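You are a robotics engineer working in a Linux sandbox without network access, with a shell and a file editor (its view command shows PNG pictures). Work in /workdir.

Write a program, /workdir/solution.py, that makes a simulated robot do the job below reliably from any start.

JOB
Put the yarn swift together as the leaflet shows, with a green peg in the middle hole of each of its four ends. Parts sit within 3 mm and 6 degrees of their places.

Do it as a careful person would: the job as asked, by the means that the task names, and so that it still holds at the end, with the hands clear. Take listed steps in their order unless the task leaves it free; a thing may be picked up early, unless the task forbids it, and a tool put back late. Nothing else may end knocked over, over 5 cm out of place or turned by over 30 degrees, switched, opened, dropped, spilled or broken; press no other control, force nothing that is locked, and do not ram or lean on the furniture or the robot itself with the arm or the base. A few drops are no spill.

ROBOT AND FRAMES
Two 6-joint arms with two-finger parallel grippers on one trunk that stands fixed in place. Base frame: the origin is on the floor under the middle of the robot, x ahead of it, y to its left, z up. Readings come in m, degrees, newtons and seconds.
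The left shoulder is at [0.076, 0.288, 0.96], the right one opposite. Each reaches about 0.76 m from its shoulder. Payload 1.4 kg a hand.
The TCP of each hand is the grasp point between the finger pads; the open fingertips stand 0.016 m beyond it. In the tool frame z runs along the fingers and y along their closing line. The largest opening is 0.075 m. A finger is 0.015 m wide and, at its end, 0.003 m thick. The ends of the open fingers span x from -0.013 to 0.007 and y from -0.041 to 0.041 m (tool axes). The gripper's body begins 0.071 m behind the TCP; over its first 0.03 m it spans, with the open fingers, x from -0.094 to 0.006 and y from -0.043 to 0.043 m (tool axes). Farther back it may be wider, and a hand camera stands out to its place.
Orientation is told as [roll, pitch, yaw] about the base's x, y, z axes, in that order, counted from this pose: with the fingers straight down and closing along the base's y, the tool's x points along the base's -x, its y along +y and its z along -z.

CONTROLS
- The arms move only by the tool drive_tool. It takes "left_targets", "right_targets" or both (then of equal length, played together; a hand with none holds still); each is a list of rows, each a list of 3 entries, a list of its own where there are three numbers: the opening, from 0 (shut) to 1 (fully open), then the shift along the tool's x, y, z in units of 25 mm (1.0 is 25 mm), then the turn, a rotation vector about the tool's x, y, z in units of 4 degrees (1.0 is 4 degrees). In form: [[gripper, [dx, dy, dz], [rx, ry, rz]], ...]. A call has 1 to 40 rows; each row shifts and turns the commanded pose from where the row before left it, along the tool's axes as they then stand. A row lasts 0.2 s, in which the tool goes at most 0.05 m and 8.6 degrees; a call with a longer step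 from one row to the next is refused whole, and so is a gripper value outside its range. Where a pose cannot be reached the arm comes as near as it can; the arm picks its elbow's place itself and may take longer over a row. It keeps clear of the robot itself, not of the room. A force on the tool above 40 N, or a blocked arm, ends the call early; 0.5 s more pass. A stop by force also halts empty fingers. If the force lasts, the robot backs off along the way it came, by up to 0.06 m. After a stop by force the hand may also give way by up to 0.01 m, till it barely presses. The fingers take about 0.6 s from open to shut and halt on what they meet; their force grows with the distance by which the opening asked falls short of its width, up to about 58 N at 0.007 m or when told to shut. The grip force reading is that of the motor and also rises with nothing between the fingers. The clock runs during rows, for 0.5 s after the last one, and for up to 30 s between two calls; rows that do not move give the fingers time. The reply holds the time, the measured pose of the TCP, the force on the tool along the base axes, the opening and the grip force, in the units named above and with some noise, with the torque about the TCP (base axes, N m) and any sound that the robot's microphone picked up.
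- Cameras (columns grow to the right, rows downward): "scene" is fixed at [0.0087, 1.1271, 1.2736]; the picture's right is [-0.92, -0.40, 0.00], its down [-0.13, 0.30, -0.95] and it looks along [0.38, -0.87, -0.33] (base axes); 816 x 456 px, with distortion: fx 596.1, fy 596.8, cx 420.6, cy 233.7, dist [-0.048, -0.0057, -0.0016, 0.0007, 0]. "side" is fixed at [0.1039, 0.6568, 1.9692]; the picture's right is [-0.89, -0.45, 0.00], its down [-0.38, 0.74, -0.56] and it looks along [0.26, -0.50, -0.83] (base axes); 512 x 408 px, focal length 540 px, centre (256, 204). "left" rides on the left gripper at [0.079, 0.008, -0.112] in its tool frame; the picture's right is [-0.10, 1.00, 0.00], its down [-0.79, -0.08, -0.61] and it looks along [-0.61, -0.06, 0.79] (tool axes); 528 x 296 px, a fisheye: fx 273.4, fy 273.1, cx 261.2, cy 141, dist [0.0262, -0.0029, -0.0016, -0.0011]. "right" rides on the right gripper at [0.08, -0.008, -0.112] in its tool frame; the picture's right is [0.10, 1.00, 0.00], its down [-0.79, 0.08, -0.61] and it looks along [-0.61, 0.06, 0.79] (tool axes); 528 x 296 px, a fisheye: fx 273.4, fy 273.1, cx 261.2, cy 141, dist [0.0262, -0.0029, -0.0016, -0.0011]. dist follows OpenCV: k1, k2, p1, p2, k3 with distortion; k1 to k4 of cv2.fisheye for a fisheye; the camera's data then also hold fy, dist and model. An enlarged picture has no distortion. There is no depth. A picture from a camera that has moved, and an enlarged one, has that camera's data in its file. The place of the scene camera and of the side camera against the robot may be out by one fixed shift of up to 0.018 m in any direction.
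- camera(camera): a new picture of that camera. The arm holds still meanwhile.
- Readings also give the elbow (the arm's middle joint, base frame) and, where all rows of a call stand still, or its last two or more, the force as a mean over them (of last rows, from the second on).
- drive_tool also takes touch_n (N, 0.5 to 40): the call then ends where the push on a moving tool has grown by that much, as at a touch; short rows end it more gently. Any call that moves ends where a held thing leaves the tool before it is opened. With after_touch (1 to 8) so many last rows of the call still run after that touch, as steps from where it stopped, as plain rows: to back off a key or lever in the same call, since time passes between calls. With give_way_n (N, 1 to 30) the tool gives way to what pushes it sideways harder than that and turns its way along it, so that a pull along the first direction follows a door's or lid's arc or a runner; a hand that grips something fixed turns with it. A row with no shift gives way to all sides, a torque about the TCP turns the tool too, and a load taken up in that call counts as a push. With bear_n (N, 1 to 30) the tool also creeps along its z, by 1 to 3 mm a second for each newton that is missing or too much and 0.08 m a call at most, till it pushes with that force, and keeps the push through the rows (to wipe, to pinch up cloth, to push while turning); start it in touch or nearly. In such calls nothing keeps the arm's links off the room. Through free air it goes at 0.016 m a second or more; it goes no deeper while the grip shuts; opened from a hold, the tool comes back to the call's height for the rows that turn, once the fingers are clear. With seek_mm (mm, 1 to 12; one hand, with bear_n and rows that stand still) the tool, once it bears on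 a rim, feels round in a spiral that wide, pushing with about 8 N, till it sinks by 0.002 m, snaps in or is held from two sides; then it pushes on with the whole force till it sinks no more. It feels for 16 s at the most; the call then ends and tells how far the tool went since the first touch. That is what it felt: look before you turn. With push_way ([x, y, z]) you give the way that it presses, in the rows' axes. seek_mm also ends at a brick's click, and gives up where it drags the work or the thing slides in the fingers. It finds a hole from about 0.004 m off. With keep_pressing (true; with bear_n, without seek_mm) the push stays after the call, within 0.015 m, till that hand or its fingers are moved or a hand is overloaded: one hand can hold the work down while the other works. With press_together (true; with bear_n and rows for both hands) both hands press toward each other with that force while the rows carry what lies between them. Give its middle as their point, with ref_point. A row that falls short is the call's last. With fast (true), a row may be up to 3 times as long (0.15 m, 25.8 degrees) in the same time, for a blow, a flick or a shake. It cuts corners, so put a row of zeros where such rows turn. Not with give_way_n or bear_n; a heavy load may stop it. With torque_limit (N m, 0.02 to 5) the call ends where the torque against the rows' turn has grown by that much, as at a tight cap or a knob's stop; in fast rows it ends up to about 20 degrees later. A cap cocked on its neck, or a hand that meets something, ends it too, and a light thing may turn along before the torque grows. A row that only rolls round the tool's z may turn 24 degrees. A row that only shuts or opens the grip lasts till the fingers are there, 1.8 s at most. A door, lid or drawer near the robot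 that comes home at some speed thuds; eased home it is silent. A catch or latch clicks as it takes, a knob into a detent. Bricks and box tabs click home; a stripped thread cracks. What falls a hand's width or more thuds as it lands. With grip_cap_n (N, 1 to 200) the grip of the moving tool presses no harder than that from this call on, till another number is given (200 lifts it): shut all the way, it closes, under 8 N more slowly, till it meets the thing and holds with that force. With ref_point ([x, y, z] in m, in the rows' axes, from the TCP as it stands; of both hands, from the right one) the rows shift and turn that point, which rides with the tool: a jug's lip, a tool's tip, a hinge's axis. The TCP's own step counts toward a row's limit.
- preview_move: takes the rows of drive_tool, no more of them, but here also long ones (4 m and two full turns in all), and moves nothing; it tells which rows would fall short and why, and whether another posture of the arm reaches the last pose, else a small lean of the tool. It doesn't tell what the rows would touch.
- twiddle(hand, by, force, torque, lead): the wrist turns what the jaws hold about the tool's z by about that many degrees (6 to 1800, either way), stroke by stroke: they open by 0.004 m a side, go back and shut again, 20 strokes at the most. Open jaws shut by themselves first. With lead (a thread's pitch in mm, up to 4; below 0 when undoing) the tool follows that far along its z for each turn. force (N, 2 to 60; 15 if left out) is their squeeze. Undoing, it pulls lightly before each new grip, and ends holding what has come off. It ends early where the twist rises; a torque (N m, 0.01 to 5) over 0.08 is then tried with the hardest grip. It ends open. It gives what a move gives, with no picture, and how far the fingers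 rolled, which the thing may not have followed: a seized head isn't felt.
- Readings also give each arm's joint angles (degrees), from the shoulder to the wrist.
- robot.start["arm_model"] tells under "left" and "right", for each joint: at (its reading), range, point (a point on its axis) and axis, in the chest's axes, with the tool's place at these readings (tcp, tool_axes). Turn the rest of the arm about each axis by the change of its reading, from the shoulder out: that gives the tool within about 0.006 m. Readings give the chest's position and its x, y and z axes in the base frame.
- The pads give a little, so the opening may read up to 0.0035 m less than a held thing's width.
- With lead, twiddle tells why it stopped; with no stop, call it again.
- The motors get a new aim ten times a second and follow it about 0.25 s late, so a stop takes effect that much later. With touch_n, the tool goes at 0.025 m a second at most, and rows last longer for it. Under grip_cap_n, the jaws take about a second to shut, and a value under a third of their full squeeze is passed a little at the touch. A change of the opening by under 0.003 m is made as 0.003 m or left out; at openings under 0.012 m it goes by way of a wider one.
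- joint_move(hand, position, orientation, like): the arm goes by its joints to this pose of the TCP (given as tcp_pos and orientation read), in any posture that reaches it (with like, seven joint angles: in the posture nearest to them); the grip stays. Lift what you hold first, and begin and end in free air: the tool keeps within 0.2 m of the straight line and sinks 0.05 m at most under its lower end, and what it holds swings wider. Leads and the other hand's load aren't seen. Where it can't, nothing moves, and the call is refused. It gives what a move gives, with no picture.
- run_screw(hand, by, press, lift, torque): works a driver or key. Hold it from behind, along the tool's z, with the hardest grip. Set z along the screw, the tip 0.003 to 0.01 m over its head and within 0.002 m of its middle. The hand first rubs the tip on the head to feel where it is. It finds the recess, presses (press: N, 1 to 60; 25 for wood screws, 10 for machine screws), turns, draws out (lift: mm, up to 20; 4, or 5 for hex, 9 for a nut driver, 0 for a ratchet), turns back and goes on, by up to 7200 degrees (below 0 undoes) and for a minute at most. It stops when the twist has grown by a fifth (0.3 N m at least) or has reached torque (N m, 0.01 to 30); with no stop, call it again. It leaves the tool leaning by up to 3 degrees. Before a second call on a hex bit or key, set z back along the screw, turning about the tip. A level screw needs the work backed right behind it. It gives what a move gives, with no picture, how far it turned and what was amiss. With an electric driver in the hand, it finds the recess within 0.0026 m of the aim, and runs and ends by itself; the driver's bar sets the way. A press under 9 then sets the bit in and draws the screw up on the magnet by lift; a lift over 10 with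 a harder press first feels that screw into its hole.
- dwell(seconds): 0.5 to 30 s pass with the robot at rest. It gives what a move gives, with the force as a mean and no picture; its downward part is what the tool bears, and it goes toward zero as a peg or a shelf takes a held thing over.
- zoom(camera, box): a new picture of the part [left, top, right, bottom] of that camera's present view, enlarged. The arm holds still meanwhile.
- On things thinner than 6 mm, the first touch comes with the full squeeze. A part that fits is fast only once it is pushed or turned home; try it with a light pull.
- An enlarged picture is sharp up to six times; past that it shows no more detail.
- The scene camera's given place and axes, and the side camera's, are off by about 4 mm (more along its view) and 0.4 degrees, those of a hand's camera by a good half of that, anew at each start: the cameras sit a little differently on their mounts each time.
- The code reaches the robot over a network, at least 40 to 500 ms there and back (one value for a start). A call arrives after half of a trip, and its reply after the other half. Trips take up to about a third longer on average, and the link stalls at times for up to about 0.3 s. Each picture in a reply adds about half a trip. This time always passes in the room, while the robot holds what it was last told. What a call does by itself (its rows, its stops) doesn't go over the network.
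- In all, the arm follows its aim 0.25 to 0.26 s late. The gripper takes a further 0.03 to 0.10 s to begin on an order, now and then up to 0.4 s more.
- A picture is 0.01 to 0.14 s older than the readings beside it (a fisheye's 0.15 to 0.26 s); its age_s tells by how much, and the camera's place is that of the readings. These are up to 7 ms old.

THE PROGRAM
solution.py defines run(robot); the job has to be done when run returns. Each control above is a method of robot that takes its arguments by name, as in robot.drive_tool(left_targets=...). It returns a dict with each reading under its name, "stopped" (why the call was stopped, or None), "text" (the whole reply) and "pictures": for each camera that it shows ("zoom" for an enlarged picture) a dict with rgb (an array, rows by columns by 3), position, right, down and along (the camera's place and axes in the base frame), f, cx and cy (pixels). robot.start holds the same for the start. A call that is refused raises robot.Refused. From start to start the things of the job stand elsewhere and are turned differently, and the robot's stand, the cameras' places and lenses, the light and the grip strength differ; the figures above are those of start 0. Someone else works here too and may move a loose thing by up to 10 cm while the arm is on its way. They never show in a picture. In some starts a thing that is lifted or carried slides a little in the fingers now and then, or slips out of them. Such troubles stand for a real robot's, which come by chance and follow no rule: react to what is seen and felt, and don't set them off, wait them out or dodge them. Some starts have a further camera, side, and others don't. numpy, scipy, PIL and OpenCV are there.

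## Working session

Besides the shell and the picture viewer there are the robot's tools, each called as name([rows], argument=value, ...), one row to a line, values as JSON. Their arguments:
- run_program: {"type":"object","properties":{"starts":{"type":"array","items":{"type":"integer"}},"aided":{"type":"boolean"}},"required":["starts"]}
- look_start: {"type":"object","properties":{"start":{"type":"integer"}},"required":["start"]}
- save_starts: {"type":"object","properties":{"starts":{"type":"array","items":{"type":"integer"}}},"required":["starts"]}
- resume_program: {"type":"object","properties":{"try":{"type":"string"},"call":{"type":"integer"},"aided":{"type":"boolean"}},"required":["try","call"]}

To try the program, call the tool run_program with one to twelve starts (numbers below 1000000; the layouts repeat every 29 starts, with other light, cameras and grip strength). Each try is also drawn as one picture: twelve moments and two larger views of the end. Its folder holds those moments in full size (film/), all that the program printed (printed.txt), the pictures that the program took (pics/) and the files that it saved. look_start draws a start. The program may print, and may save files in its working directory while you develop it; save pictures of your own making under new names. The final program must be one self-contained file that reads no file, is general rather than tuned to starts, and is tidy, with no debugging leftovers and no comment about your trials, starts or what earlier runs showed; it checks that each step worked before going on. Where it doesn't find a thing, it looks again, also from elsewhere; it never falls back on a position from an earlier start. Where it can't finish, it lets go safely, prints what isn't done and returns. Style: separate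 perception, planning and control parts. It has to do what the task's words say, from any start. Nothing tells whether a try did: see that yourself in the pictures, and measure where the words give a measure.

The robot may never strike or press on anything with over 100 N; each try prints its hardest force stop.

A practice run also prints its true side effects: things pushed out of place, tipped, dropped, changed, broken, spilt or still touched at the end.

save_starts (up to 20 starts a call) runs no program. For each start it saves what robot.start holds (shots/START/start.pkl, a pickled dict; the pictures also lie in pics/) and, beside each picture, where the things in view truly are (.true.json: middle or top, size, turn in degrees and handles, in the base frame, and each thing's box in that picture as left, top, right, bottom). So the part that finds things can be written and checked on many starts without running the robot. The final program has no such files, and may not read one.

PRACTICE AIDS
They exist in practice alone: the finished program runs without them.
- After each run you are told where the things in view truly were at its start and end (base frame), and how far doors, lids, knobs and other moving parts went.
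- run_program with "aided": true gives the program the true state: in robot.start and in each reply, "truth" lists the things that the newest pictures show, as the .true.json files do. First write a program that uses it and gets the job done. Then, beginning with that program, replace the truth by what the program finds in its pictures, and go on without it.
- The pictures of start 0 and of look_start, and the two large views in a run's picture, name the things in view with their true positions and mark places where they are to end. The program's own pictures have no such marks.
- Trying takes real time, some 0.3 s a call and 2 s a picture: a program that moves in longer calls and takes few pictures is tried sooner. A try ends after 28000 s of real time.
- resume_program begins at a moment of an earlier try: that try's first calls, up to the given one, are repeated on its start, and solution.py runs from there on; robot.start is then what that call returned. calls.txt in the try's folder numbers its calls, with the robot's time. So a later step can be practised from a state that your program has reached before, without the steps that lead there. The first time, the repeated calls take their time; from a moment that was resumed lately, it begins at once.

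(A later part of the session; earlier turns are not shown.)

```bash
cd /workdir; ls; wc -l src/*; cat src/e_job.py
```

```text
bak
build.sh
dev
pics
runs
shots
solution.py
src
start0
summ.py
   433 src/a_geometry.py
   801 src/b_perception.py
   327 src/c_planning.py
   140 src/d_control.py
   688 src/e_job.py
  2389 total
SURVEY_POINTS = [(0.45, 0.3), (0.45, 0.03), (0.58, 0.32), (0.72, 0.4), (0.6, 0.05), (0.36, 0.28), (0.33, 0.03)]


class Unfinished(Exception):
    """The job cannot be taken any further."""


@dataclass
class Load:
    """What the working hand holds."""
    name: str
    plan: Transfer
    pose: np.ndarray    # in the tool frame
    origin: np.ndarray  # where it was taken from


class Workplace:
    """The two hands, what they know of the table, and their ways of moving and looking about."""

    def __init__(self, robot):
        self.hands = {side: Hand(robot, side) for side in SIDES}
        self.arms = [hand.arm for hand in self.hands.values()]
        self.scene = Scene()
        self.reckoning = Reckoning(self.arms, self.scene)
        self.hand = None    # the hand at work
        self.load = None

    def travel(self, goal):
        hand, load, points = self.hand, self.load, np.zeros((0, 3))
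        if load:
            points = carry(load.pose, self.scene.things[load.name].shape.edges["point"][::3])
        obstacles = self.scene.obstacles(load and load.name)
        return hand.move(*plan_route(hand.arm, hand.pose, goal, hand.opening, points, obstacles))

    def park(self):
        if self.hand:
            self.travel(rest_pose(self.hand.side))
        self.hand = None

    def use(self, side):
        if self.hand is not self.hands[side]:
            self.park()
            self.hand = self.hands[side]
        return self.hand

    def look(self, view=WIDE_VIEW, unsure=(), missing=(), swift_lost=False, far=False):
        """Takes a picture, updates the scene and the arms' models; returns the names seen.

        Unless it looks far, it leaves out distant things that were once seen from nearer.
        """
        scene, hand, load = self.scene, self.hand, self.load
        picture = hand.picture(self.reckoning, view)
        if load:
            shape = scene.things[load.name].shape
            doubt = spread((0.4, 1), 0.5, (0.7, 1.5), 0.7 if shape.boxes else 0.01)
            scene.things[load.name] = Item(shape, picture.tool @ load.pose, doubt, True, inverse(load.pose)[:3, 3])
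        sighting = Sighting(picture, scene)
        if swift_lost:
            sighting.find_swift()
        new = [name for name in missing if sighting.discover(name)]
        scene.things.update(sighting.items)
        limit = FARTHEST_VIEW if far else NEAR_VIEW
        near = [name for name, item in scene.things.items() if name not in BOARDS and not item.held
                and picture.remoteness(item.place) < max(limit, 1.2 * item.remoteness)]
        if scene.built and np.hypot(*(hand.pose - scene.swift)[:2, 3]) < ARM_LENGTH / 2:
            near += scene.built
        guesses = {name: scene.expected(name) for name in scene.things if name in new + near or load and name == load.name}
        for name in unsure:
            guess = scene.expected(name)
            guesses[name] = replace(guess, spread=spread(3, 3, 3, 3 if guess.shape.boxes else 0.01))
        for name in [*new, *unsure]:
            if name not in scene.built:
                self.reckoning.forget(name)
        sighting.recognise(guesses, unsure)
        self.reckoning.learn(hand.arm, hand.read, sighting.picture.tool, sighting.items, guesses)
        motion = hand.pose @ inverse(sighting.picture.tool)
        scene.update({name: item.moved(motion) for name, item in sighting.items.items()}, unsure)
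        if load and load.name in sighting.items:
            load.pose = inverse(hand.pose) @ scene.things[load.name].pose
        return set(sighting.items)

    def missing(self):
        return [name for name in SHAPES if name not in self.scene.things]

    def survey(self, least=0):
        """Looks the table over with both hands until every thing is found."""
        views = itertools.product((0, 35, -35), SURVEY_POINTS, ("right", "left"))
        for count, (swing, (x, y), side) in enumerate(views):
            if count >= least and not self.missing():
                return
            hand = self.use(side)
            self.travel(overview(hand.arm, (x, y * SIDES[side]), swing))
            self.look(missing=self.missing(), far=True)
        raise Unfinished("could not find the " + ", ".join(self.missing()))

    def lose(self, name, place):
        self.scene.built.pop(name, None)
        self.scene.things.pop(name)
        self.scene.lost[name] = place

    def search(self, name):
        """Looks for a thing that is no longer where it was: nearby first, then all over."""
        place = self.scene.lost[name]
        hand = self.use(min(SIDES, key=lambda side: np.linalg.norm(place - ARM_ROOT[side])))
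        for swing in (0, 40, -40):
            self.travel(overview(hand.arm, place, swing))
            if name in self.look(missing=[name], far=True):
                return
        self.survey()

    def views_of_swift(self, unsure=()):
        """Looks at the swift from side after side, even if it was shifted or its arms have spun; yields the names seen."""
        scene = self.scene
        wanted = [name for name in (*FEET, *ARMS) if name in scene.built and name not in unsure]
        for swing in (0, 35, -35, 65, -65):
            self.travel(overview(self.hand.arm, scene.swift[:3, 3], swing))
            for swift_lost in (False, True):
                before = scene.swift, scene.spin
                seen = self.look(unsure=unsure, swift_lost=swift_lost, far=True)
                if wanted[-1] in seen and len(seen & set(wanted)) >= min(2, len(wanted)):
                    yield seen
                    break
                scene.swift, scene.spin = before
                scene.arrange(scene.built)

    def search_swift(self):
        if not any(self.views_of_swift()):
            raise Unfinished("could not find the swift")


# ======================================================================================
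# The job
# ======================================================================================

@dataclass(eq=False)
class Step:
    """A part and where it belongs."""
    name: str
    place: np.ndarray   # the part's final pose, in the frame of its host
    host: str           # the part that it goes into; None for the swift's axis or the table
    gate: float         # its height over that place where it meets the pin or the hole
    handles: tuple = ()     # the steps whose pegs the other hand can hold the arms by; first that of the same arm


@dataclass
class Misfit:
    """How a part stands to its seat."""
    height: float
    miss: np.ndarray    # of its leading end from the seat's axis, along the room's x and y
    lean: float
    twist: float

    @classmethod
    def of(cls, item, seat):
        local = inverse(seat) @ item.pose
        end = carry(local, (0, 0, -TENON_LENGTH * (item.shape is PEG))) * (1, 1, 0)
        return cls(local[2, 3], (seat[:3, :3] @ end)[:2], lean_of(local),
                   abs(wrap(yaw_of(local), 180)) if item.shape.boxes else 0.0)


class Builder(Workplace):
    """Takes the parts one by one and fits them."""

    def __init__(self, robot):
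        super().__init__(robot)
        self.helper = None  # while the other hand steadies the swift: that hand, its load and the load's step

    def seat(self, step):
        """The part's place on its host as that was last seen."""
        return (self.scene.things[step.host].pose if step.host else self.scene.swift) @ step.place

    @staticmethod
    def hosts(step):
        """The parts that show where the seat is."""
        return {step.host} if step.host else set(FEET)

    def level_seat(self, step, turned=0.0):
        """The part's place with the swift at rest, and its arms turned on by this much."""
        swift = self.scene.swift
        rest = self.scene.place_of(step.host) if step.host else swift
        return swift @ turn("z", turned) @ inverse(swift) @ rest @ step.place

    def seats(self, step):
        """Where the hand has to bring the part: a peg also turns the arms back square."""
        return [self.level_seat(step, turned) for turned in (0.0, -self.scene.spin)[:1 + (step.name in PEGS)]]

    def steadied(self, step, takes):
        """How a peg can be fitted while the arms are held by another one: the transfer, its step and its hold; or None."""
        scene = self.scene
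        for handle in step.handles:
            plans = handle.name in scene.built and plan_steadied(
                self.arms, takes, self.level_seat(step), scene.things[handle.name], scene.besides(step.name, handle.name))
            if plans:
                return plans[0], handle, plans[1]
        return None

    def tool_at(self, seat, height):
        """The tool pose that holds the load this high over the seat."""
        return raised(seat, height) @ turn("z", self.load.plan.seat_spin) @ inverse(self.load.pose)

    # ---- taking and letting go

    def spot_again(self, name):
        """Makes sure that a thing is still where the hand is going."""
        if name not in self.look():
            self.hand.move(raised(self.hand.pose, 0.03))
            if name in self.scene.built:
                raise SwiftLost("the swift is not where it was")
            self.lose(name, self.scene.things[name].place)
            raise Mishap(f"the {name} is not where it was")

    def reach_for(self, name, plan):
        """Brings the open fingers round the part, looking before every step."""
        hand, grip, things = self.use(plan.arm.side), plan.grip, self.scene.things
        self.scene.reorient(name, plan.spin)
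        clear, lined_up = grip.depth + 0.012, False
        hand.set_opening(grip.opening)
        self.travel(raised(things[name].pose @ grip.tool, clear + 0.04))
        for count in range(16):
            if lined_up:
                self.look()     # from this low the part may be hard to make out
            else:
                self.spot_again(name)
            grasp = things[name].pose @ grip.tool
            off = (hand.pose - grasp)[:3, 3]
            aside, angle = np.hypot(*off[:2]), apart(hand.pose, grasp)[1]
            if np.linalg.norm(off) < 0.0018 + 0.0002 * count and angle < 2 + 0.1 * count:
                return
            if aside > 0.015 and off[2] < clear - 0.005:
                hand.nudge(raised(hand.pose, clear - off[2]))
            lined_up = off[2] < clear + 0.01 and aside < 0.0045 and angle < 4
            hand.nudge(raised(grasp, 0.0 if lined_up else clear))
        raise Mishap(f"the hand did not get to the {name}")

    def take(self, step, plan):
        """Grips a part, and lifts it unless it is on the pin or in its hole already."""
        name, scene, started = step.name, self.scene, self.is_started(step)
        self.reach_for(name, plan)
        hand, item = self.hand, scene.things[name]
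        if started and not item.shape.boxes:
            plan = replace(plan, seat_spin=yaw_of(inverse(self.seat(step)) @ item.pose))
        load = Load(name, plan, inverse(hand.pose) @ item.pose, item.pose)
        hand.set_opening(0.0)
        if abs(hand.opening - plan.grip.width) > 0.005:
            hand.set_opening(plan.grip.opening)
            raise Mishap(f"the fingers did not close on the {name}")
        self.load = load
        scene.built.pop(name, None)
        if item.shape is SEATED_PEG:
            scene.things[name] = replace(item, shape=PEG)
            if item.place[2] < TABLE + SOCKET_TOP + 0.005:
                scene.sockets.append(Item(SOCKET, item.pose))
        if not started:
            hand.move(raised(hand.pose, 0.04), pace=0.008)
        if name in self.watch_load():
            offset = carry(load.pose, plan.grip.tool[:3, 3])[1]
            hand.recentre(offset)
            load.pose = shift(y=-offset) @ load.pose

    def holds(self):
        return self.hand.opening > self.load.plan.grip.width - 0.008

    def watch_load(self, view=WIDE_VIEW):
        """Looks at the held part and what is around it; returns the names seen."""
        if not self.holds():
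            raise Mishap(f"the {self.load.name} has slipped out")
        return self.look(view)

    def let_go(self):
        hand, name, grip, things = self.hand, self.load.name, self.load.plan.grip, self.scene.things
        shape, pose = things[name].shape, hand.pose @ self.load.pose
        things[name] = Item(SEATED_PEG if shape is PEG and lean_of(pose) < 45 else shape, pose)
        self.load = None
        hand.set_opening(grip.opening)
        hand.move(raised(hand.pose, grip.depth + 0.04), pace=0.012)

    def leave_in_place(self, step):
        self.let_go()
        self.scene.built[step.name] = self.scene.built.get(step.host, np.eye(4)) @ step.place

    def put_back(self):
        self.load.plan = replace(self.load.plan, seat_spin=0.0)
        self.set_down(self.load.origin)

    def set_down(self, place):
        """Sets the held part on the table, lets go of it and sees where it has come to rest."""
        name = self.load.name
        self.travel(self.tool_at(place, 0.03))
        for _ in range(6):
            self.watch_load()
            height = self.scene.things[name].place[2] - place[2, 3]
            if height < 0.0015:
                break
            self.hand.nudge(self.tool_at(place, 0.004 if height > 0.015 else -0.002))
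        self.let_go()
        if name not in self.look(unsure=[name]):
            self.lose(name, place[:3, 3])

    def drag(self, name, plan):
        """Draws a flat part nearer with the shut fingertips."""
        hand, things = self.use(plan.arm.side), self.scene.things

        def touch(height):
            return shift(*things[name].place + height * UP) @ plan.tool

        hand.set_opening(0.0)
        self.travel(touch(0.06))
        for height in (0.02, 0.006, 0.005):
            self.look()
            hand.nudge(touch(height))
        hand.nudge(touch(-0.007))
        hand.nudge(shift(*plan.way) @ touch(-0.007), touching=True)
        hand.move(raised(hand.pose, 0.05), pace=0.012)
        hand.set_opening(FULL_OPENING)
        self.lose(name, things[name].place + plan.way)

    def fetch(self, step):
        """Takes a part for fitting or, if it lies badly for that, brings it to lie better."""
        name, scene, seats, started = step.name, self.scene, self.seats(step), self.is_started(step)
        scene.settle(name)
        takes = ways_to_take(self.arms, scene.things[name], scene.besides(name), fitting=False)
        plans = not started and self.steadied(step, takes)
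        plan = plans[0] if plans else plan_transfer(takes, seats, scene.besides(name))
        if not started and (not plan or plan.cost > CLASH):
            if scene.things[name].remoteness > NEAR_VIEW and name not in scene.lost:
                return self.lose(name, scene.things[name].place)    # so that it is looked at from nearer
< truncated lines 344-397 >
...], yaw_of(pose)) @ inverse(pose) @ self.hand.pose, pace=0.003)

    def dismiss_helper(self):
        """Has the other hand level the arm that it holds, let go and wait aside."""
        if not self.helper:
            return
        worker, load = self.hand, self.load
        (self.hand, self.load, handle), self.helper = self.helper, None
        self.scene.other_hand = [Item(HAND, worker.pose)]
        try:
            if self.load:
                self.level_out(handle.host)
                self.leave_in_place(handle)
            else:
                self.hand.move(raised(self.hand.pose, 0.07), pace=0.012)
            self.park()
        finally:
            self.hand, self.load, self.scene.other_hand = worker, load, []

    def prepare(self, step):
        """Plans anew for the held part, since the swift may have been moved; returns whether it is still held.

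        It has the arm steadied where that can be done, and sets the part down if this grip will no longer do.
        """
        name, load, scene, seats = step.name, self.load, self.scene, self.seats(step)
        takes = [replace(load.plan, cost=0.0)]
        plans = self.steadied(step, takes)
        if plans:
            load.plan = plans[0]
            self.steady(step, *plans[1:])
            return True
        plan = plan_transfer(takes, seats, scene.besides(name))
        relay = (not plan or plan.cost > CLASH) and name not in PEGS and plan_relay(self.arms, scene, name, takes, seats)
        if relay:
            load.plan = relay[1]
            self.set_down(relay[0])
            return False
        if not plan:
            raise Unfinished(f"the {name}'s place is out of reach")
        load.plan = plan
        return True

    def approach(self, step):
        """Brings the held part near its seat, to where the camera has a free view of the pin or hole."""
        load, scene = self.load, self.scene
        shape = scene.things[step.name].shape
        if step.name in PEGS:
            if not self.helper and set(PEGS) & set(scene.built):
                self.search_swift()
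            self.carry_over(step)
            self.hand.nudge(self.tool_at(self.level_seat(step), step.gate + 0.025), pace=0.02)
            return self.measure(step, close=False)
        poses = [self.tool_at(self.seat(step), step.gate + 0.025) @ shift(y=aside)
                 for aside in ((0.04, -0.04) if step.gate else (0.0,))]
        self.travel(max(poses, key=lambda pose: min(self.hand.arm.margin(pose), 1000 * nearest_gap(
            carry(pose @ load.pose, shape.edges["point"]), scene.besides(step.name, *BOARDS, *scene.built)))))
        return self.measure(step)

    def hover(self, step, aim, misfit):
        """Brings the held part to rest just over its gate, with its leading end at the aim."""
        for count in range(20):
            height = misfit.height - step.gate
            off = np.linalg.norm(misfit.miss - aim)
            if 0.0015 < height < 0.007 and off < 0.0006 + 0.0001 * count and max(misfit.lean, misfit.twist) < 1.5:
                return
            goal = max(0.0045, 0.25 * height, min(0.012, 0.5 * off))
            self.hand.nudge(shift(*aim) @ self.tool_at(self.level_seat(step), step.gate + goal), pace=0.013)
            misfit = self.measure(step)
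        raise Mishap(f"the hand did not come to rest over the {step.name}'s place")

    def dive(self, step, aim):
        """Lowers the hovering part and coaxes it down the bevel; returns how it stands then."""
        push, goal, touching, stalled, last = aim, -0.004, False, 0, np.inf
        for _ in range(8):
            self.hand.nudge(shift(*push) @ self.tool_at(self.seat(step), step.gate + goal), pace=0.015, touching=touching)
            if stalled:
                self.hand.stir(0.001 + 0.0015 * stalled)
            misfit = self.measure(step)
            height, off = misfit.height - step.gate, misfit.miss - aim
            touching, on_flat = height < 0.0012, height > -0.0005
            stalled, last = (stalled + 1) * (touching and height > last - 0.0003), height
            if height < -0.0055 or on_flat and (stalled or np.linalg.norm(off) > 0.002) or stalled > 2:
                break
            push, goal = (push - off, height - 0.005) if touching else (aim, -0.004)
        return misfit

    def thread(self, step, misfit):
        """Gets the held part started on the pin."""
        aim = np.zeros(2)
        for _ in range(10):
            self.hover(step, aim, misfit)
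            misfit = self.dive(step, aim)
            height, off = misfit.height - step.gate, np.linalg.norm(misfit.miss)
            if height < -0.0055:
                return
            if -0.0005 < height < 0.0012:   # on the flat, so it is farther off than the bevel is wide
                aim = 0.7 * aim - 0.6 * unit(misfit.miss) * max(0.0, PIN_BEVEL + 0.0005 - off)
            self.hand.nudge(raised(self.hand.pose, 0.009 - min(height, 0.0)), touching=height < 0.0012)
            misfit = self.measure(step)
        raise Unfinished(f"the {step.name} would not go in")

    def sink(self, step):
        """Lowers the held part the rest of the way and presses it home."""
        height = Misfit.of(self.scene.things[step.name], self.seat(step)).height
        for _ in range(8):
            self.hand.nudge(self.tool_at(self.seat(step), max(height - 0.022, -0.003)), touching=True)
            if height < 0.019:
                self.hand.press(self.seat(step)[:3, 3], 3.5)
            height = self.measure(step).height
            if height < 0.002:
                return

    def plug_in(self, step):
        """Lowers a peg into its hole by small steps, and turns the arms square with it if they are free.

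        A tenon that binds tips the arm instead of sliding in. It is wiggled, and pressed once it is well in;
        the arm has to be level again before the fingers open.
        """
        scene, stalls, presses = self.scene, 0, 0
        for count in range(80):
            misfit = self.measure(step)
            above = Misfit.of(scene.things[step.name], self.level_seat(step)).height
            gap, tipped, askew = misfit.height - step.gate, misfit.height - above, scene.spin * (not self.helper)
            inside, home = gap < -0.005, misfit.height < 0.0022 + 0.0002 * presses
            if home and tipped < 0.0007 and (self.helper or tipped > -0.0012) and abs(askew) < 1.5:
                return
            stalls = (stalls + 1) * (tipped > 0.0009 and not home)
            if inside and stalls > 1:
                self.hand.press(self.seat(step)[:3, 3], min(3.5 + 1.5 * presses, 8.0))
                stalls, presses = 0, presses + 1
                continue
            lined_up = np.linalg.norm(misfit.miss) < (0.0007 + 0.00002 * count if gap > 0.0005 else 0.0015)
            if gap > 0.0035 or gap > -0.0004 and not (lined_up and misfit.lean < 2):
                goal = step.gate + max(0.002, 0.25 * gap)
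            elif stalls:
                goal = above if tipped < 0.002 else misfit.height - 0.0008
            elif gap > -0.002:
                goal = min(above, step.gate) - 0.0011
            elif home:
                goal = max(0.001, misfit.height - 0.0003)
            else:
                goal = max(0.001, above - 0.003)
            wiggle = (-1)**stalls * min(0.0005 * max(stalls - 1, 0), 0.002)
            seat = self.level_seat(step, -np.clip(askew, -5, 5) * inside) @ shift(wiggle)
            if inside:      # what is left of the miss is an error of sight
                seat = shift(*misfit.miss) @ seat
            self.hand.nudge(self.tool_at(seat, goal), pace=0.013 if gap > 0.0035 else 0.003)
        raise Mishap(f"the {step.name} would not go in")

    def deliver(self, step):
        """Fits the held part, lets go of it and checks that it sits."""
        name, started = step.name, self.is_started(step)
        if not step.gate:
            return self.set_down(self.seat(step))
        if not started and not self.prepare(step):
            return
        misfit = None if started else self.approach(step)
        try:
            if name in PEGS:
                self.plug_in(step)
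            else:
                if misfit:
                    self.thread(step, misfit)
                self.sink(step)
        except Mishap:
            if not self.is_started(step):   # once it is in, pulling it out again could upset the swift
                raise
        self.leave_in_place(step)
        self.dismiss_helper()
        self.inspect([step], self.look(unsure=[name]))

    def is_started(self, step):
        """Whether the part is on the pin or in its hole."""
        misfit = Misfit.of(self.scene.things[step.name], self.seat(step))
        return step.name in self.scene.built or (-0.004 < misfit.height < step.gate - 0.004
                                                 and np.linalg.norm(misfit.miss) < 0.005)

    def sits(self, step):
        item, seat = self.scene.things[step.name], self.seat(step)
        misfit = Misfit.of(item, seat)
        if not step.gate:
            return abs(misfit.height) < 0.004 and np.linalg.norm(misfit.miss) < 0.01 and misfit.lean < 3
        off, sight = item.place - seat[:3, 3], unit(item.place - (self.hand.pose @ self.hand.mount)[:3, 3])
        return np.linalg.norm(off - 0.5 * (off @ sight) * sight) < 0.0027 and misfit.lean < 4.5

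    def inspect(self, steps, seen=frozenset()):
        """Looks at parts that should be in place, unless they were just seen there; strikes off those that are not."""
        scene, astray = self.scene, {}

        def unproven(steps, seen):
            shown = [step for step in steps if step.name in seen and seen & self.hosts(step) - {step.name}]
            astray.update({step.name: scene.things[step.name] for step in shown})
            return [step for step in steps if step not in shown or not self.sits(step)]

        steps = unproven(steps, seen)
        if steps:
            self.hand.wait(3.0)
            for seen in itertools.islice(self.views_of_swift(unsure=[step.name for step in steps]), 3):
                steps = unproven(steps, seen)
                if not steps:
                    break
        for step in steps:
            self.lose(step.name, scene.things[step.name].place)
            if step.name in astray:
                scene.things[step.name] = astray[step.name]

    def recover(self):
        """After a mishap: notes a part that has left the fingers, and gets the hand clear."""
        hand, load = self.hand, self.load
        if load and not self.holds():
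            self.load = None
            self.lose(load.name, (hand.pose @ load.pose)[:3, 3])
            hand.set_opening(load.plan.grip.opening)
        hand.move(raised(hand.pose, max(0.0, TABLE + 0.16 - hand.pose[2, 3])), pace=0.012)
        self.dismiss_helper()

    def perform(self, step):
        """Goes on with a part from however things stand, until it is in its place."""
        name, scene, swift_lost = step.name, self.scene, False
        for attempt in range(12):
            if attempt == 4:
                step = replace(step, handles=())    # steadying the arm may be what fails
            try:
                if swift_lost:
                    if self.load and scene.things[name].shape.boxes:    # a bar in the hand would hide the swift
                        self.put_back()
                    self.search_swift()
                    swift_lost = False
                    if list(scene.built) == ["base"]:
                        self.set_base()
                if not self.load:
                    if name in self.missing():
                        self.search(name)
                    if name in scene.built or not step.gate and self.sits(step):
                        return
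                    self.fetch(step)
                if self.load:
                    self.deliver(step)
            except Mishap as mishap:
                print(f"Trying again: {mishap}.")
                swift_lost |= isinstance(mishap, SwiftLost)
                self.recover()
        raise Unfinished(f"the {name} does not sit in its place")

    # ---- the leaflet's steps

    def peg_steps(self):
        """The pegs, nearest first, each with its hole."""
        scene = self.scene
        holes = [(shift(way * PEG_HOLE, 0, BAR_HEIGHT / 2), arm) for arm in ARMS for way in (-1, 1)]
        pegs = sorted(PEGS, key=lambda name: np.linalg.norm(scene.things[name].place - scene.swift[:3, 3]))
        order = plan_pegs(self.arms, scene, pegs, [scene.place_of(arm) @ place for place, arm in holes])
        steps = {k: Step(name, *holes[k], TENON_LENGTH) for name, k in zip(pegs, order)}
        for k, step in steps.items():
            step.handles = tuple(steps[k ^ other] for other in (1, 2, 3))
        return list(steps.values())

    def set_base(self):
        """Brings the lone base to where there is room to build, and both arms can reach."""
        scene, site = self.scene, plan_site(self.arms, self.scene)
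        if site is not None:
            scene.swift, scene.built = site, {}
            self.perform(Step("base", np.eye(4), None, 0.0))
        base = scene.things["base"]
        scene.swift = level(*base.place[:2], TABLE + BAR_HEIGHT / 2, yaw_of(base.pose))
        scene.built["base"] = np.eye(4)

    def build(self):
        scene = self.scene
        if not scene.built:
            for side in SIDES:
                self.use(side)
            self.survey(least=4)
            self.set_base()
        self.perform(Step("cross foot", turn("z", 90), None, PIN_TOP))
        self.perform(Step("disc", shift(z=DISC_SEAT), None, PIN_TOP - BAR_HEIGHT / 2))
        self.perform(Step("lower arm", shift(z=ARM_SEAT), None, PIN_TOP - ARM_SEAT + BAR_HEIGHT / 2))
        self.perform(Step("upper arm", turn("z", 90), "lower arm", PIN_TOP - ARM_SEAT))
        steps = self.steps = getattr(self, "steps", None) or self.peg_steps()
        for _ in range(6):
            for step in steps:
                self.perform(step)
            self.inspect([step for step in steps if step.name in scene.built])
            if abs(scene.spin) > 3:
                scene.built.pop(steps[-1].name, None)
            if all(name in scene.built for name in PEGS):
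                return
        raise Unfinished("the pegs do not stay in their places")

    def withdraw(self):
        """Puts back whatever the hand still holds, and parks it."""
        if self.load:
            with contextlib.suppress(Mishap):
                self.put_back()
        self.dismiss_helper()
        self.park()


def run(robot):
    builder = Builder(robot)
    try:
        builder.build()
        print("The yarn swift is together.")
    except (Unfinished, Mishap, robot.Refused) as reason:
        print(f"Not finished: {reason}.")
    try:
        builder.withdraw()
    except (Mishap, robot.Refused) as reason:
        print(f"The hands are not parked: {reason}.")
```

```bash
cd /workdir; sed -n 335,400p src/e_job.py; cat src/d_control.py
```

```text
            raise Unfinished(f"the {name} is out of reach")
        self.drag(name, drag)

    # ---- fitting

    def measure(self, step, close=True):
        """The held part's misfit, from one picture that shows both the part and its seat."""
        view = WIDE_VIEW
        if close and step.name in PEGS:
            around = carry(self.seat(step), corners((-0.04, -0.04, 0), (0.04, 0.04, 0)))
            view = self.hand.view_of(np.r_[around, carry(self.hand.pose @ self.load.pose, [(0, 0, PEG_LENGTH + 0.005)])])
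        for view in (view, WIDE_VIEW):
            seen = self.watch_load(view)
            if step.name in seen and seen & self.hosts(step):
                return Misfit.of(self.scene.things[step.name], self.seat(step))
        if step.name in seen:
            raise SwiftLost("the swift is not where it was")
        raise Mishap(f"the {step.name} cannot be made out between the fingers")

    def carry_over(self, step):
        """Brings the held peg over its place, higher than the seated ones."""
        if not self.travel(self.tool_at(self.level_seat(step), step.gate + PEG_LENGTH + 0.015)):
            raise Mishap(f"the hand did not get over the {step.name}'s place")

    def steady(self, step, handle, plan):
        """Has the other hand hold a seated peg.

        An arm tips at a light touch, and as it springs back it shakes the loose pegs out.
        """
        worker, load = self.hand, self.load
        if worker.pose[1, 3] * SIDES[worker.side] < 0:    # it stands in the other arm's way
            self.carry_over(step)
        self.hand, self.load, self.scene.other_hand = self.hands[plan.arm.side], None, [Item(HAND, worker.pose)]
        try:
            self.take(handle, plan)
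        finally:
            self.helper = self.hand, self.load, handle
            self.hand, self.load, self.scene.other_hand = worker, load, [Item(HAND, self.hand.pose)]

    def level_out(self, name):
        """Moves the hand, which holds an arm by a peg, until that arm lies level."""
        for count in range(5):
            seen, pose = self.look(), self.scene.things[name].pose
            if name not in seen or lean_of(pose) < 0.55 + 0.1 * count:
                return
            self.hand.nudge(level(*pose[:3, 3], yaw_of(pose)) @ inverse(pose) @ self.hand.pose, pace=0.003)

    def dismiss_helper(self):
        """Has the other hand level the arm that it holds, let go and wait aside."""
        if not self.helper:
            return
        worker, load = self.hand, self.load
        (self.hand, self.load, handle), self.helper = self.helper, None
        self.scene.other_hand = [Item(HAND, worker.pose)]
        try:
            if self.load:
                self.level_out(handle.host)
                self.leave_in_place(handle)
            else:
                self.hand.move(raised(self.hand.pose, 0.07), pace=0.012)
            self.park()
        finally:
            self.hand, self.load, self.scene.other_hand = worker, load, []

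    def prepare(self, step):
        """Plans anew for the held part, since the swift may have been moved; returns whether it is still held.


# ======================================================================================
# Control
# ======================================================================================

ROW_SHIFT, ROW_TURN, ROWS_PER_CALL = 0.025, 4.0, 40
LARGEST_LAG = spread(20, 25, 4, 4)
WIDE_VIEW = np.radians([-41, -31, 41, 31])


class Mishap(Exception):
    """A step went wrong in a way that calls for a fresh look and another go."""


class SwiftLost(Mishap):
    """The swift is not where it was last seen."""


class Hand:
    """One arm with its gripper and camera; all poses are true ones, as far as they are known."""

    def __init__(self, robot, side):
        self.robot, self.side, self.arm = robot, side, ArmModel(side)
        self._note(robot.start)
        shot = robot.start["pictures"][side]
        self.focal, self.centre, self.size = shot["f"], (shot["cx"], shot["cy"]), shot["rgb"].shape[1::-1]
        self.mount = self.told_mount = inverse(self.read) @ camera_pose(shot)
        self.aim, self.order = self.read, min(1.0, self.opening / FULL_OPENING)
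        self.lag, self.trail, self.gains = np.zeros(6), np.zeros(6), None

    def _note(self, reply):
        angles = reply[f"{self.side}_orientation"]
        self.read = rigid(Rotation.from_euler("xyz", angles, degrees=True).as_matrix() @ FINGERS_DOWN,
                          reply[f"{self.side}_tcp_pos"])
        self.opening = reply[f"{self.side}_gripper_width"]

    @property
    def pose(self):
        return self.arm.true_pose(self.read)

    def _drive(self, aims):
        """Sends the commanded pose through the aims; returns whether the arm could reach them all."""
        aims = [self.aim, *aims, aims[-1]]
        steps = [untwist(inverse(first) @ second) for first, second in zip(aims, aims[1:])]
        rows = [[self.order, (step[:3] / ROW_SHIFT).tolist(), (np.degrees(step[3:]) / ROW_TURN).tolist()]
                for step in steps]
        for step in np.diff(joints_of(self.side, np.array(aims))[0], axis=0):
            self.trail = np.clip(self.trail + step, -JOINT_PLAY, JOINT_PLAY)
        reached = True
        for first in range(0, len(rows), ROWS_PER_CALL):
            reply = self.robot.drive_tool(**{f"{self.side}_targets": rows[first:first + ROWS_PER_CALL]})
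            self._note(reply)
            if reply["stopped"]:
                self.aim = self.read
                raise Mishap(f"the {self.side} hand was stopped ({reply['stopped']})")
            reached &= "out of reach" not in reply["text"]
        reached &= np.all(abs(sway_between(self.read, aims[-1])) < LARGEST_LAG)
        self.aim = aims[-1] if reached else self.read
        return reached

    def _glide(self, waypoints, pace):
        """Rows' aims through the waypoints, easing in and out of each leg.

        The arm strays from its readings where the joints' errors change quickly, so it goes slowly there.
        """
        aims, start, shares = [], self.aim, np.linspace(0, 1, 9)
        for end in waypoints:
            poses = blend(self.side, start, end, shares)
            joints, errors = joints_of(self.side, np.array(poses))[0], [self.arm.joint_errors(pose) for pose in poses]
            steps = np.c_[np.array([apart(*pair) for pair in zip(poses, poses[1:])]) / (pace, 4),
                          np.diff(joints, axis=0) / 4.5, np.diff(errors, axis=0) / 0.6]
            rows = np.r_[0, np.cumsum(abs(steps).max(axis=1))]
            count = int(np.ceil(rows[-1] - 0.01))
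            eased = rows[-1] * (1 - np.cos(np.pi * np.arange(1, count) / max(count, 1))) / 2
            aims += blend(self.side, start, end, np.interp(eased, rows, shares)) + [end] * (count > 0)
            start = end
        return aims or [start]

    def move(self, *waypoints, pace=0.025):
        """Goes through free air; returns whether it has come near the last waypoint."""
        for path in (waypoints, waypoints[-1:]):
            if self._drive(self._glide([self.arm.read_pose(pose) for pose in path], pace)):
                break
        return apart(self.pose, waypoints[-1])[0] < 0.03

    def nudge(self, goal, pace=0.008, touching=False):
        """Goes to a pose nearby, making up for the arm's sag and for the play of joints that turn back."""
        start = joints_of(self.side, self.aim)[0] - self.trail
        if not touching:
            self.lag = sway_between(self.read, forward(self.side, start))
        goal = self.arm.read_pose(goal)
        end = joints_of(self.side, swayed(goal[:3, 3], self.lag) @ goal)[0]
        trail = np.where(abs(end - start) > JOINT_PLAY / 4, np.sign(end - start) * JOINT_PLAY, self.trail)
        self._drive(self._glide([forward(self.side, joints + trail) for joints in (start, end)], pace))

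    def give(self, point):
        """The motion by which the soft arm yields to one newton that pushes up at the point."""
        joints, tip = joints_of(self.side, self.read)[0], self.pose[:3, 3]
        slopes = np.array([sway_between(self.read, forward(self.side, joints + 0.01 * step)) for step in np.eye(6)])
        slopes /= np.radians(0.01)
        return slopes.T @ (slopes @ np.r_[UP, np.cross(point - tip, UP)] / JOINT_STIFFNESS)

    def press(self, point, force):
        """Pushes straight down at the point with about this force, and lets up again."""
        low = swayed(self.aim[:3, 3], -force * self.give(point)) @ self.aim
        self._drive(blend(self.side, self.aim, low, [0.2, 0.4, 0.6, 0.8, 1, 1, 1, 0.6, 0.3, 0]))

    def stir(self, radius):
        """Circles sideways about the present aim, to free a part that rests on a rim."""
        angles = np.radians(np.arange(0, 481, 40))
        self._drive([shift(radius * np.cos(angle), radius * np.sin(angle)) @ self.aim for angle in angles] + [self.aim])

    def set_opening(self, opening):
        self.order = opening / FULL_OPENING
        self._drive([self.aim] * 3)

    def wait(self, seconds):
        self._note(self.robot.dwell(seconds=seconds))

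    def view_of(self, points):
        """The angles, left, top, right and bottom, within which the camera sees the points."""
        local = carry(inverse(self.pose @ self.mount), points)
        angles = unit(local[:, :2]) * np.arctan2(np.hypot(local[:, 0], local[:, 1]), local[:, 2])[:, None]
        return np.r_[angles.min(axis=0) - 0.05, angles.max(axis=0) + 0.05]

    def picture(self, reckoning, view):
        box = np.clip(view * self.focal + np.tile(self.centre, 2), 0, np.tile(self.size, 2))
        shot = self.robot.zoom(camera=self.side, box=[int(edge) for edge in box])["pictures"]["zoom"]
        self.read = camera_pose(shot) @ inverse(self.told_mount)
        picture = Picture(shot, self.mount, *reckoning.expect(self.arm, self.read), self.opening, self.gains)
        self.gains = picture.gains
        return picture

    def recentre(self, offset):
        """Takes in that the camera shows the middle of the jaws this far along the tool's y."""
        self.mount = shift(y=-offset) @ self.mount
        self.arm.errors[self.arm.TOOL] += (0, 1000 * offset, 0)
```

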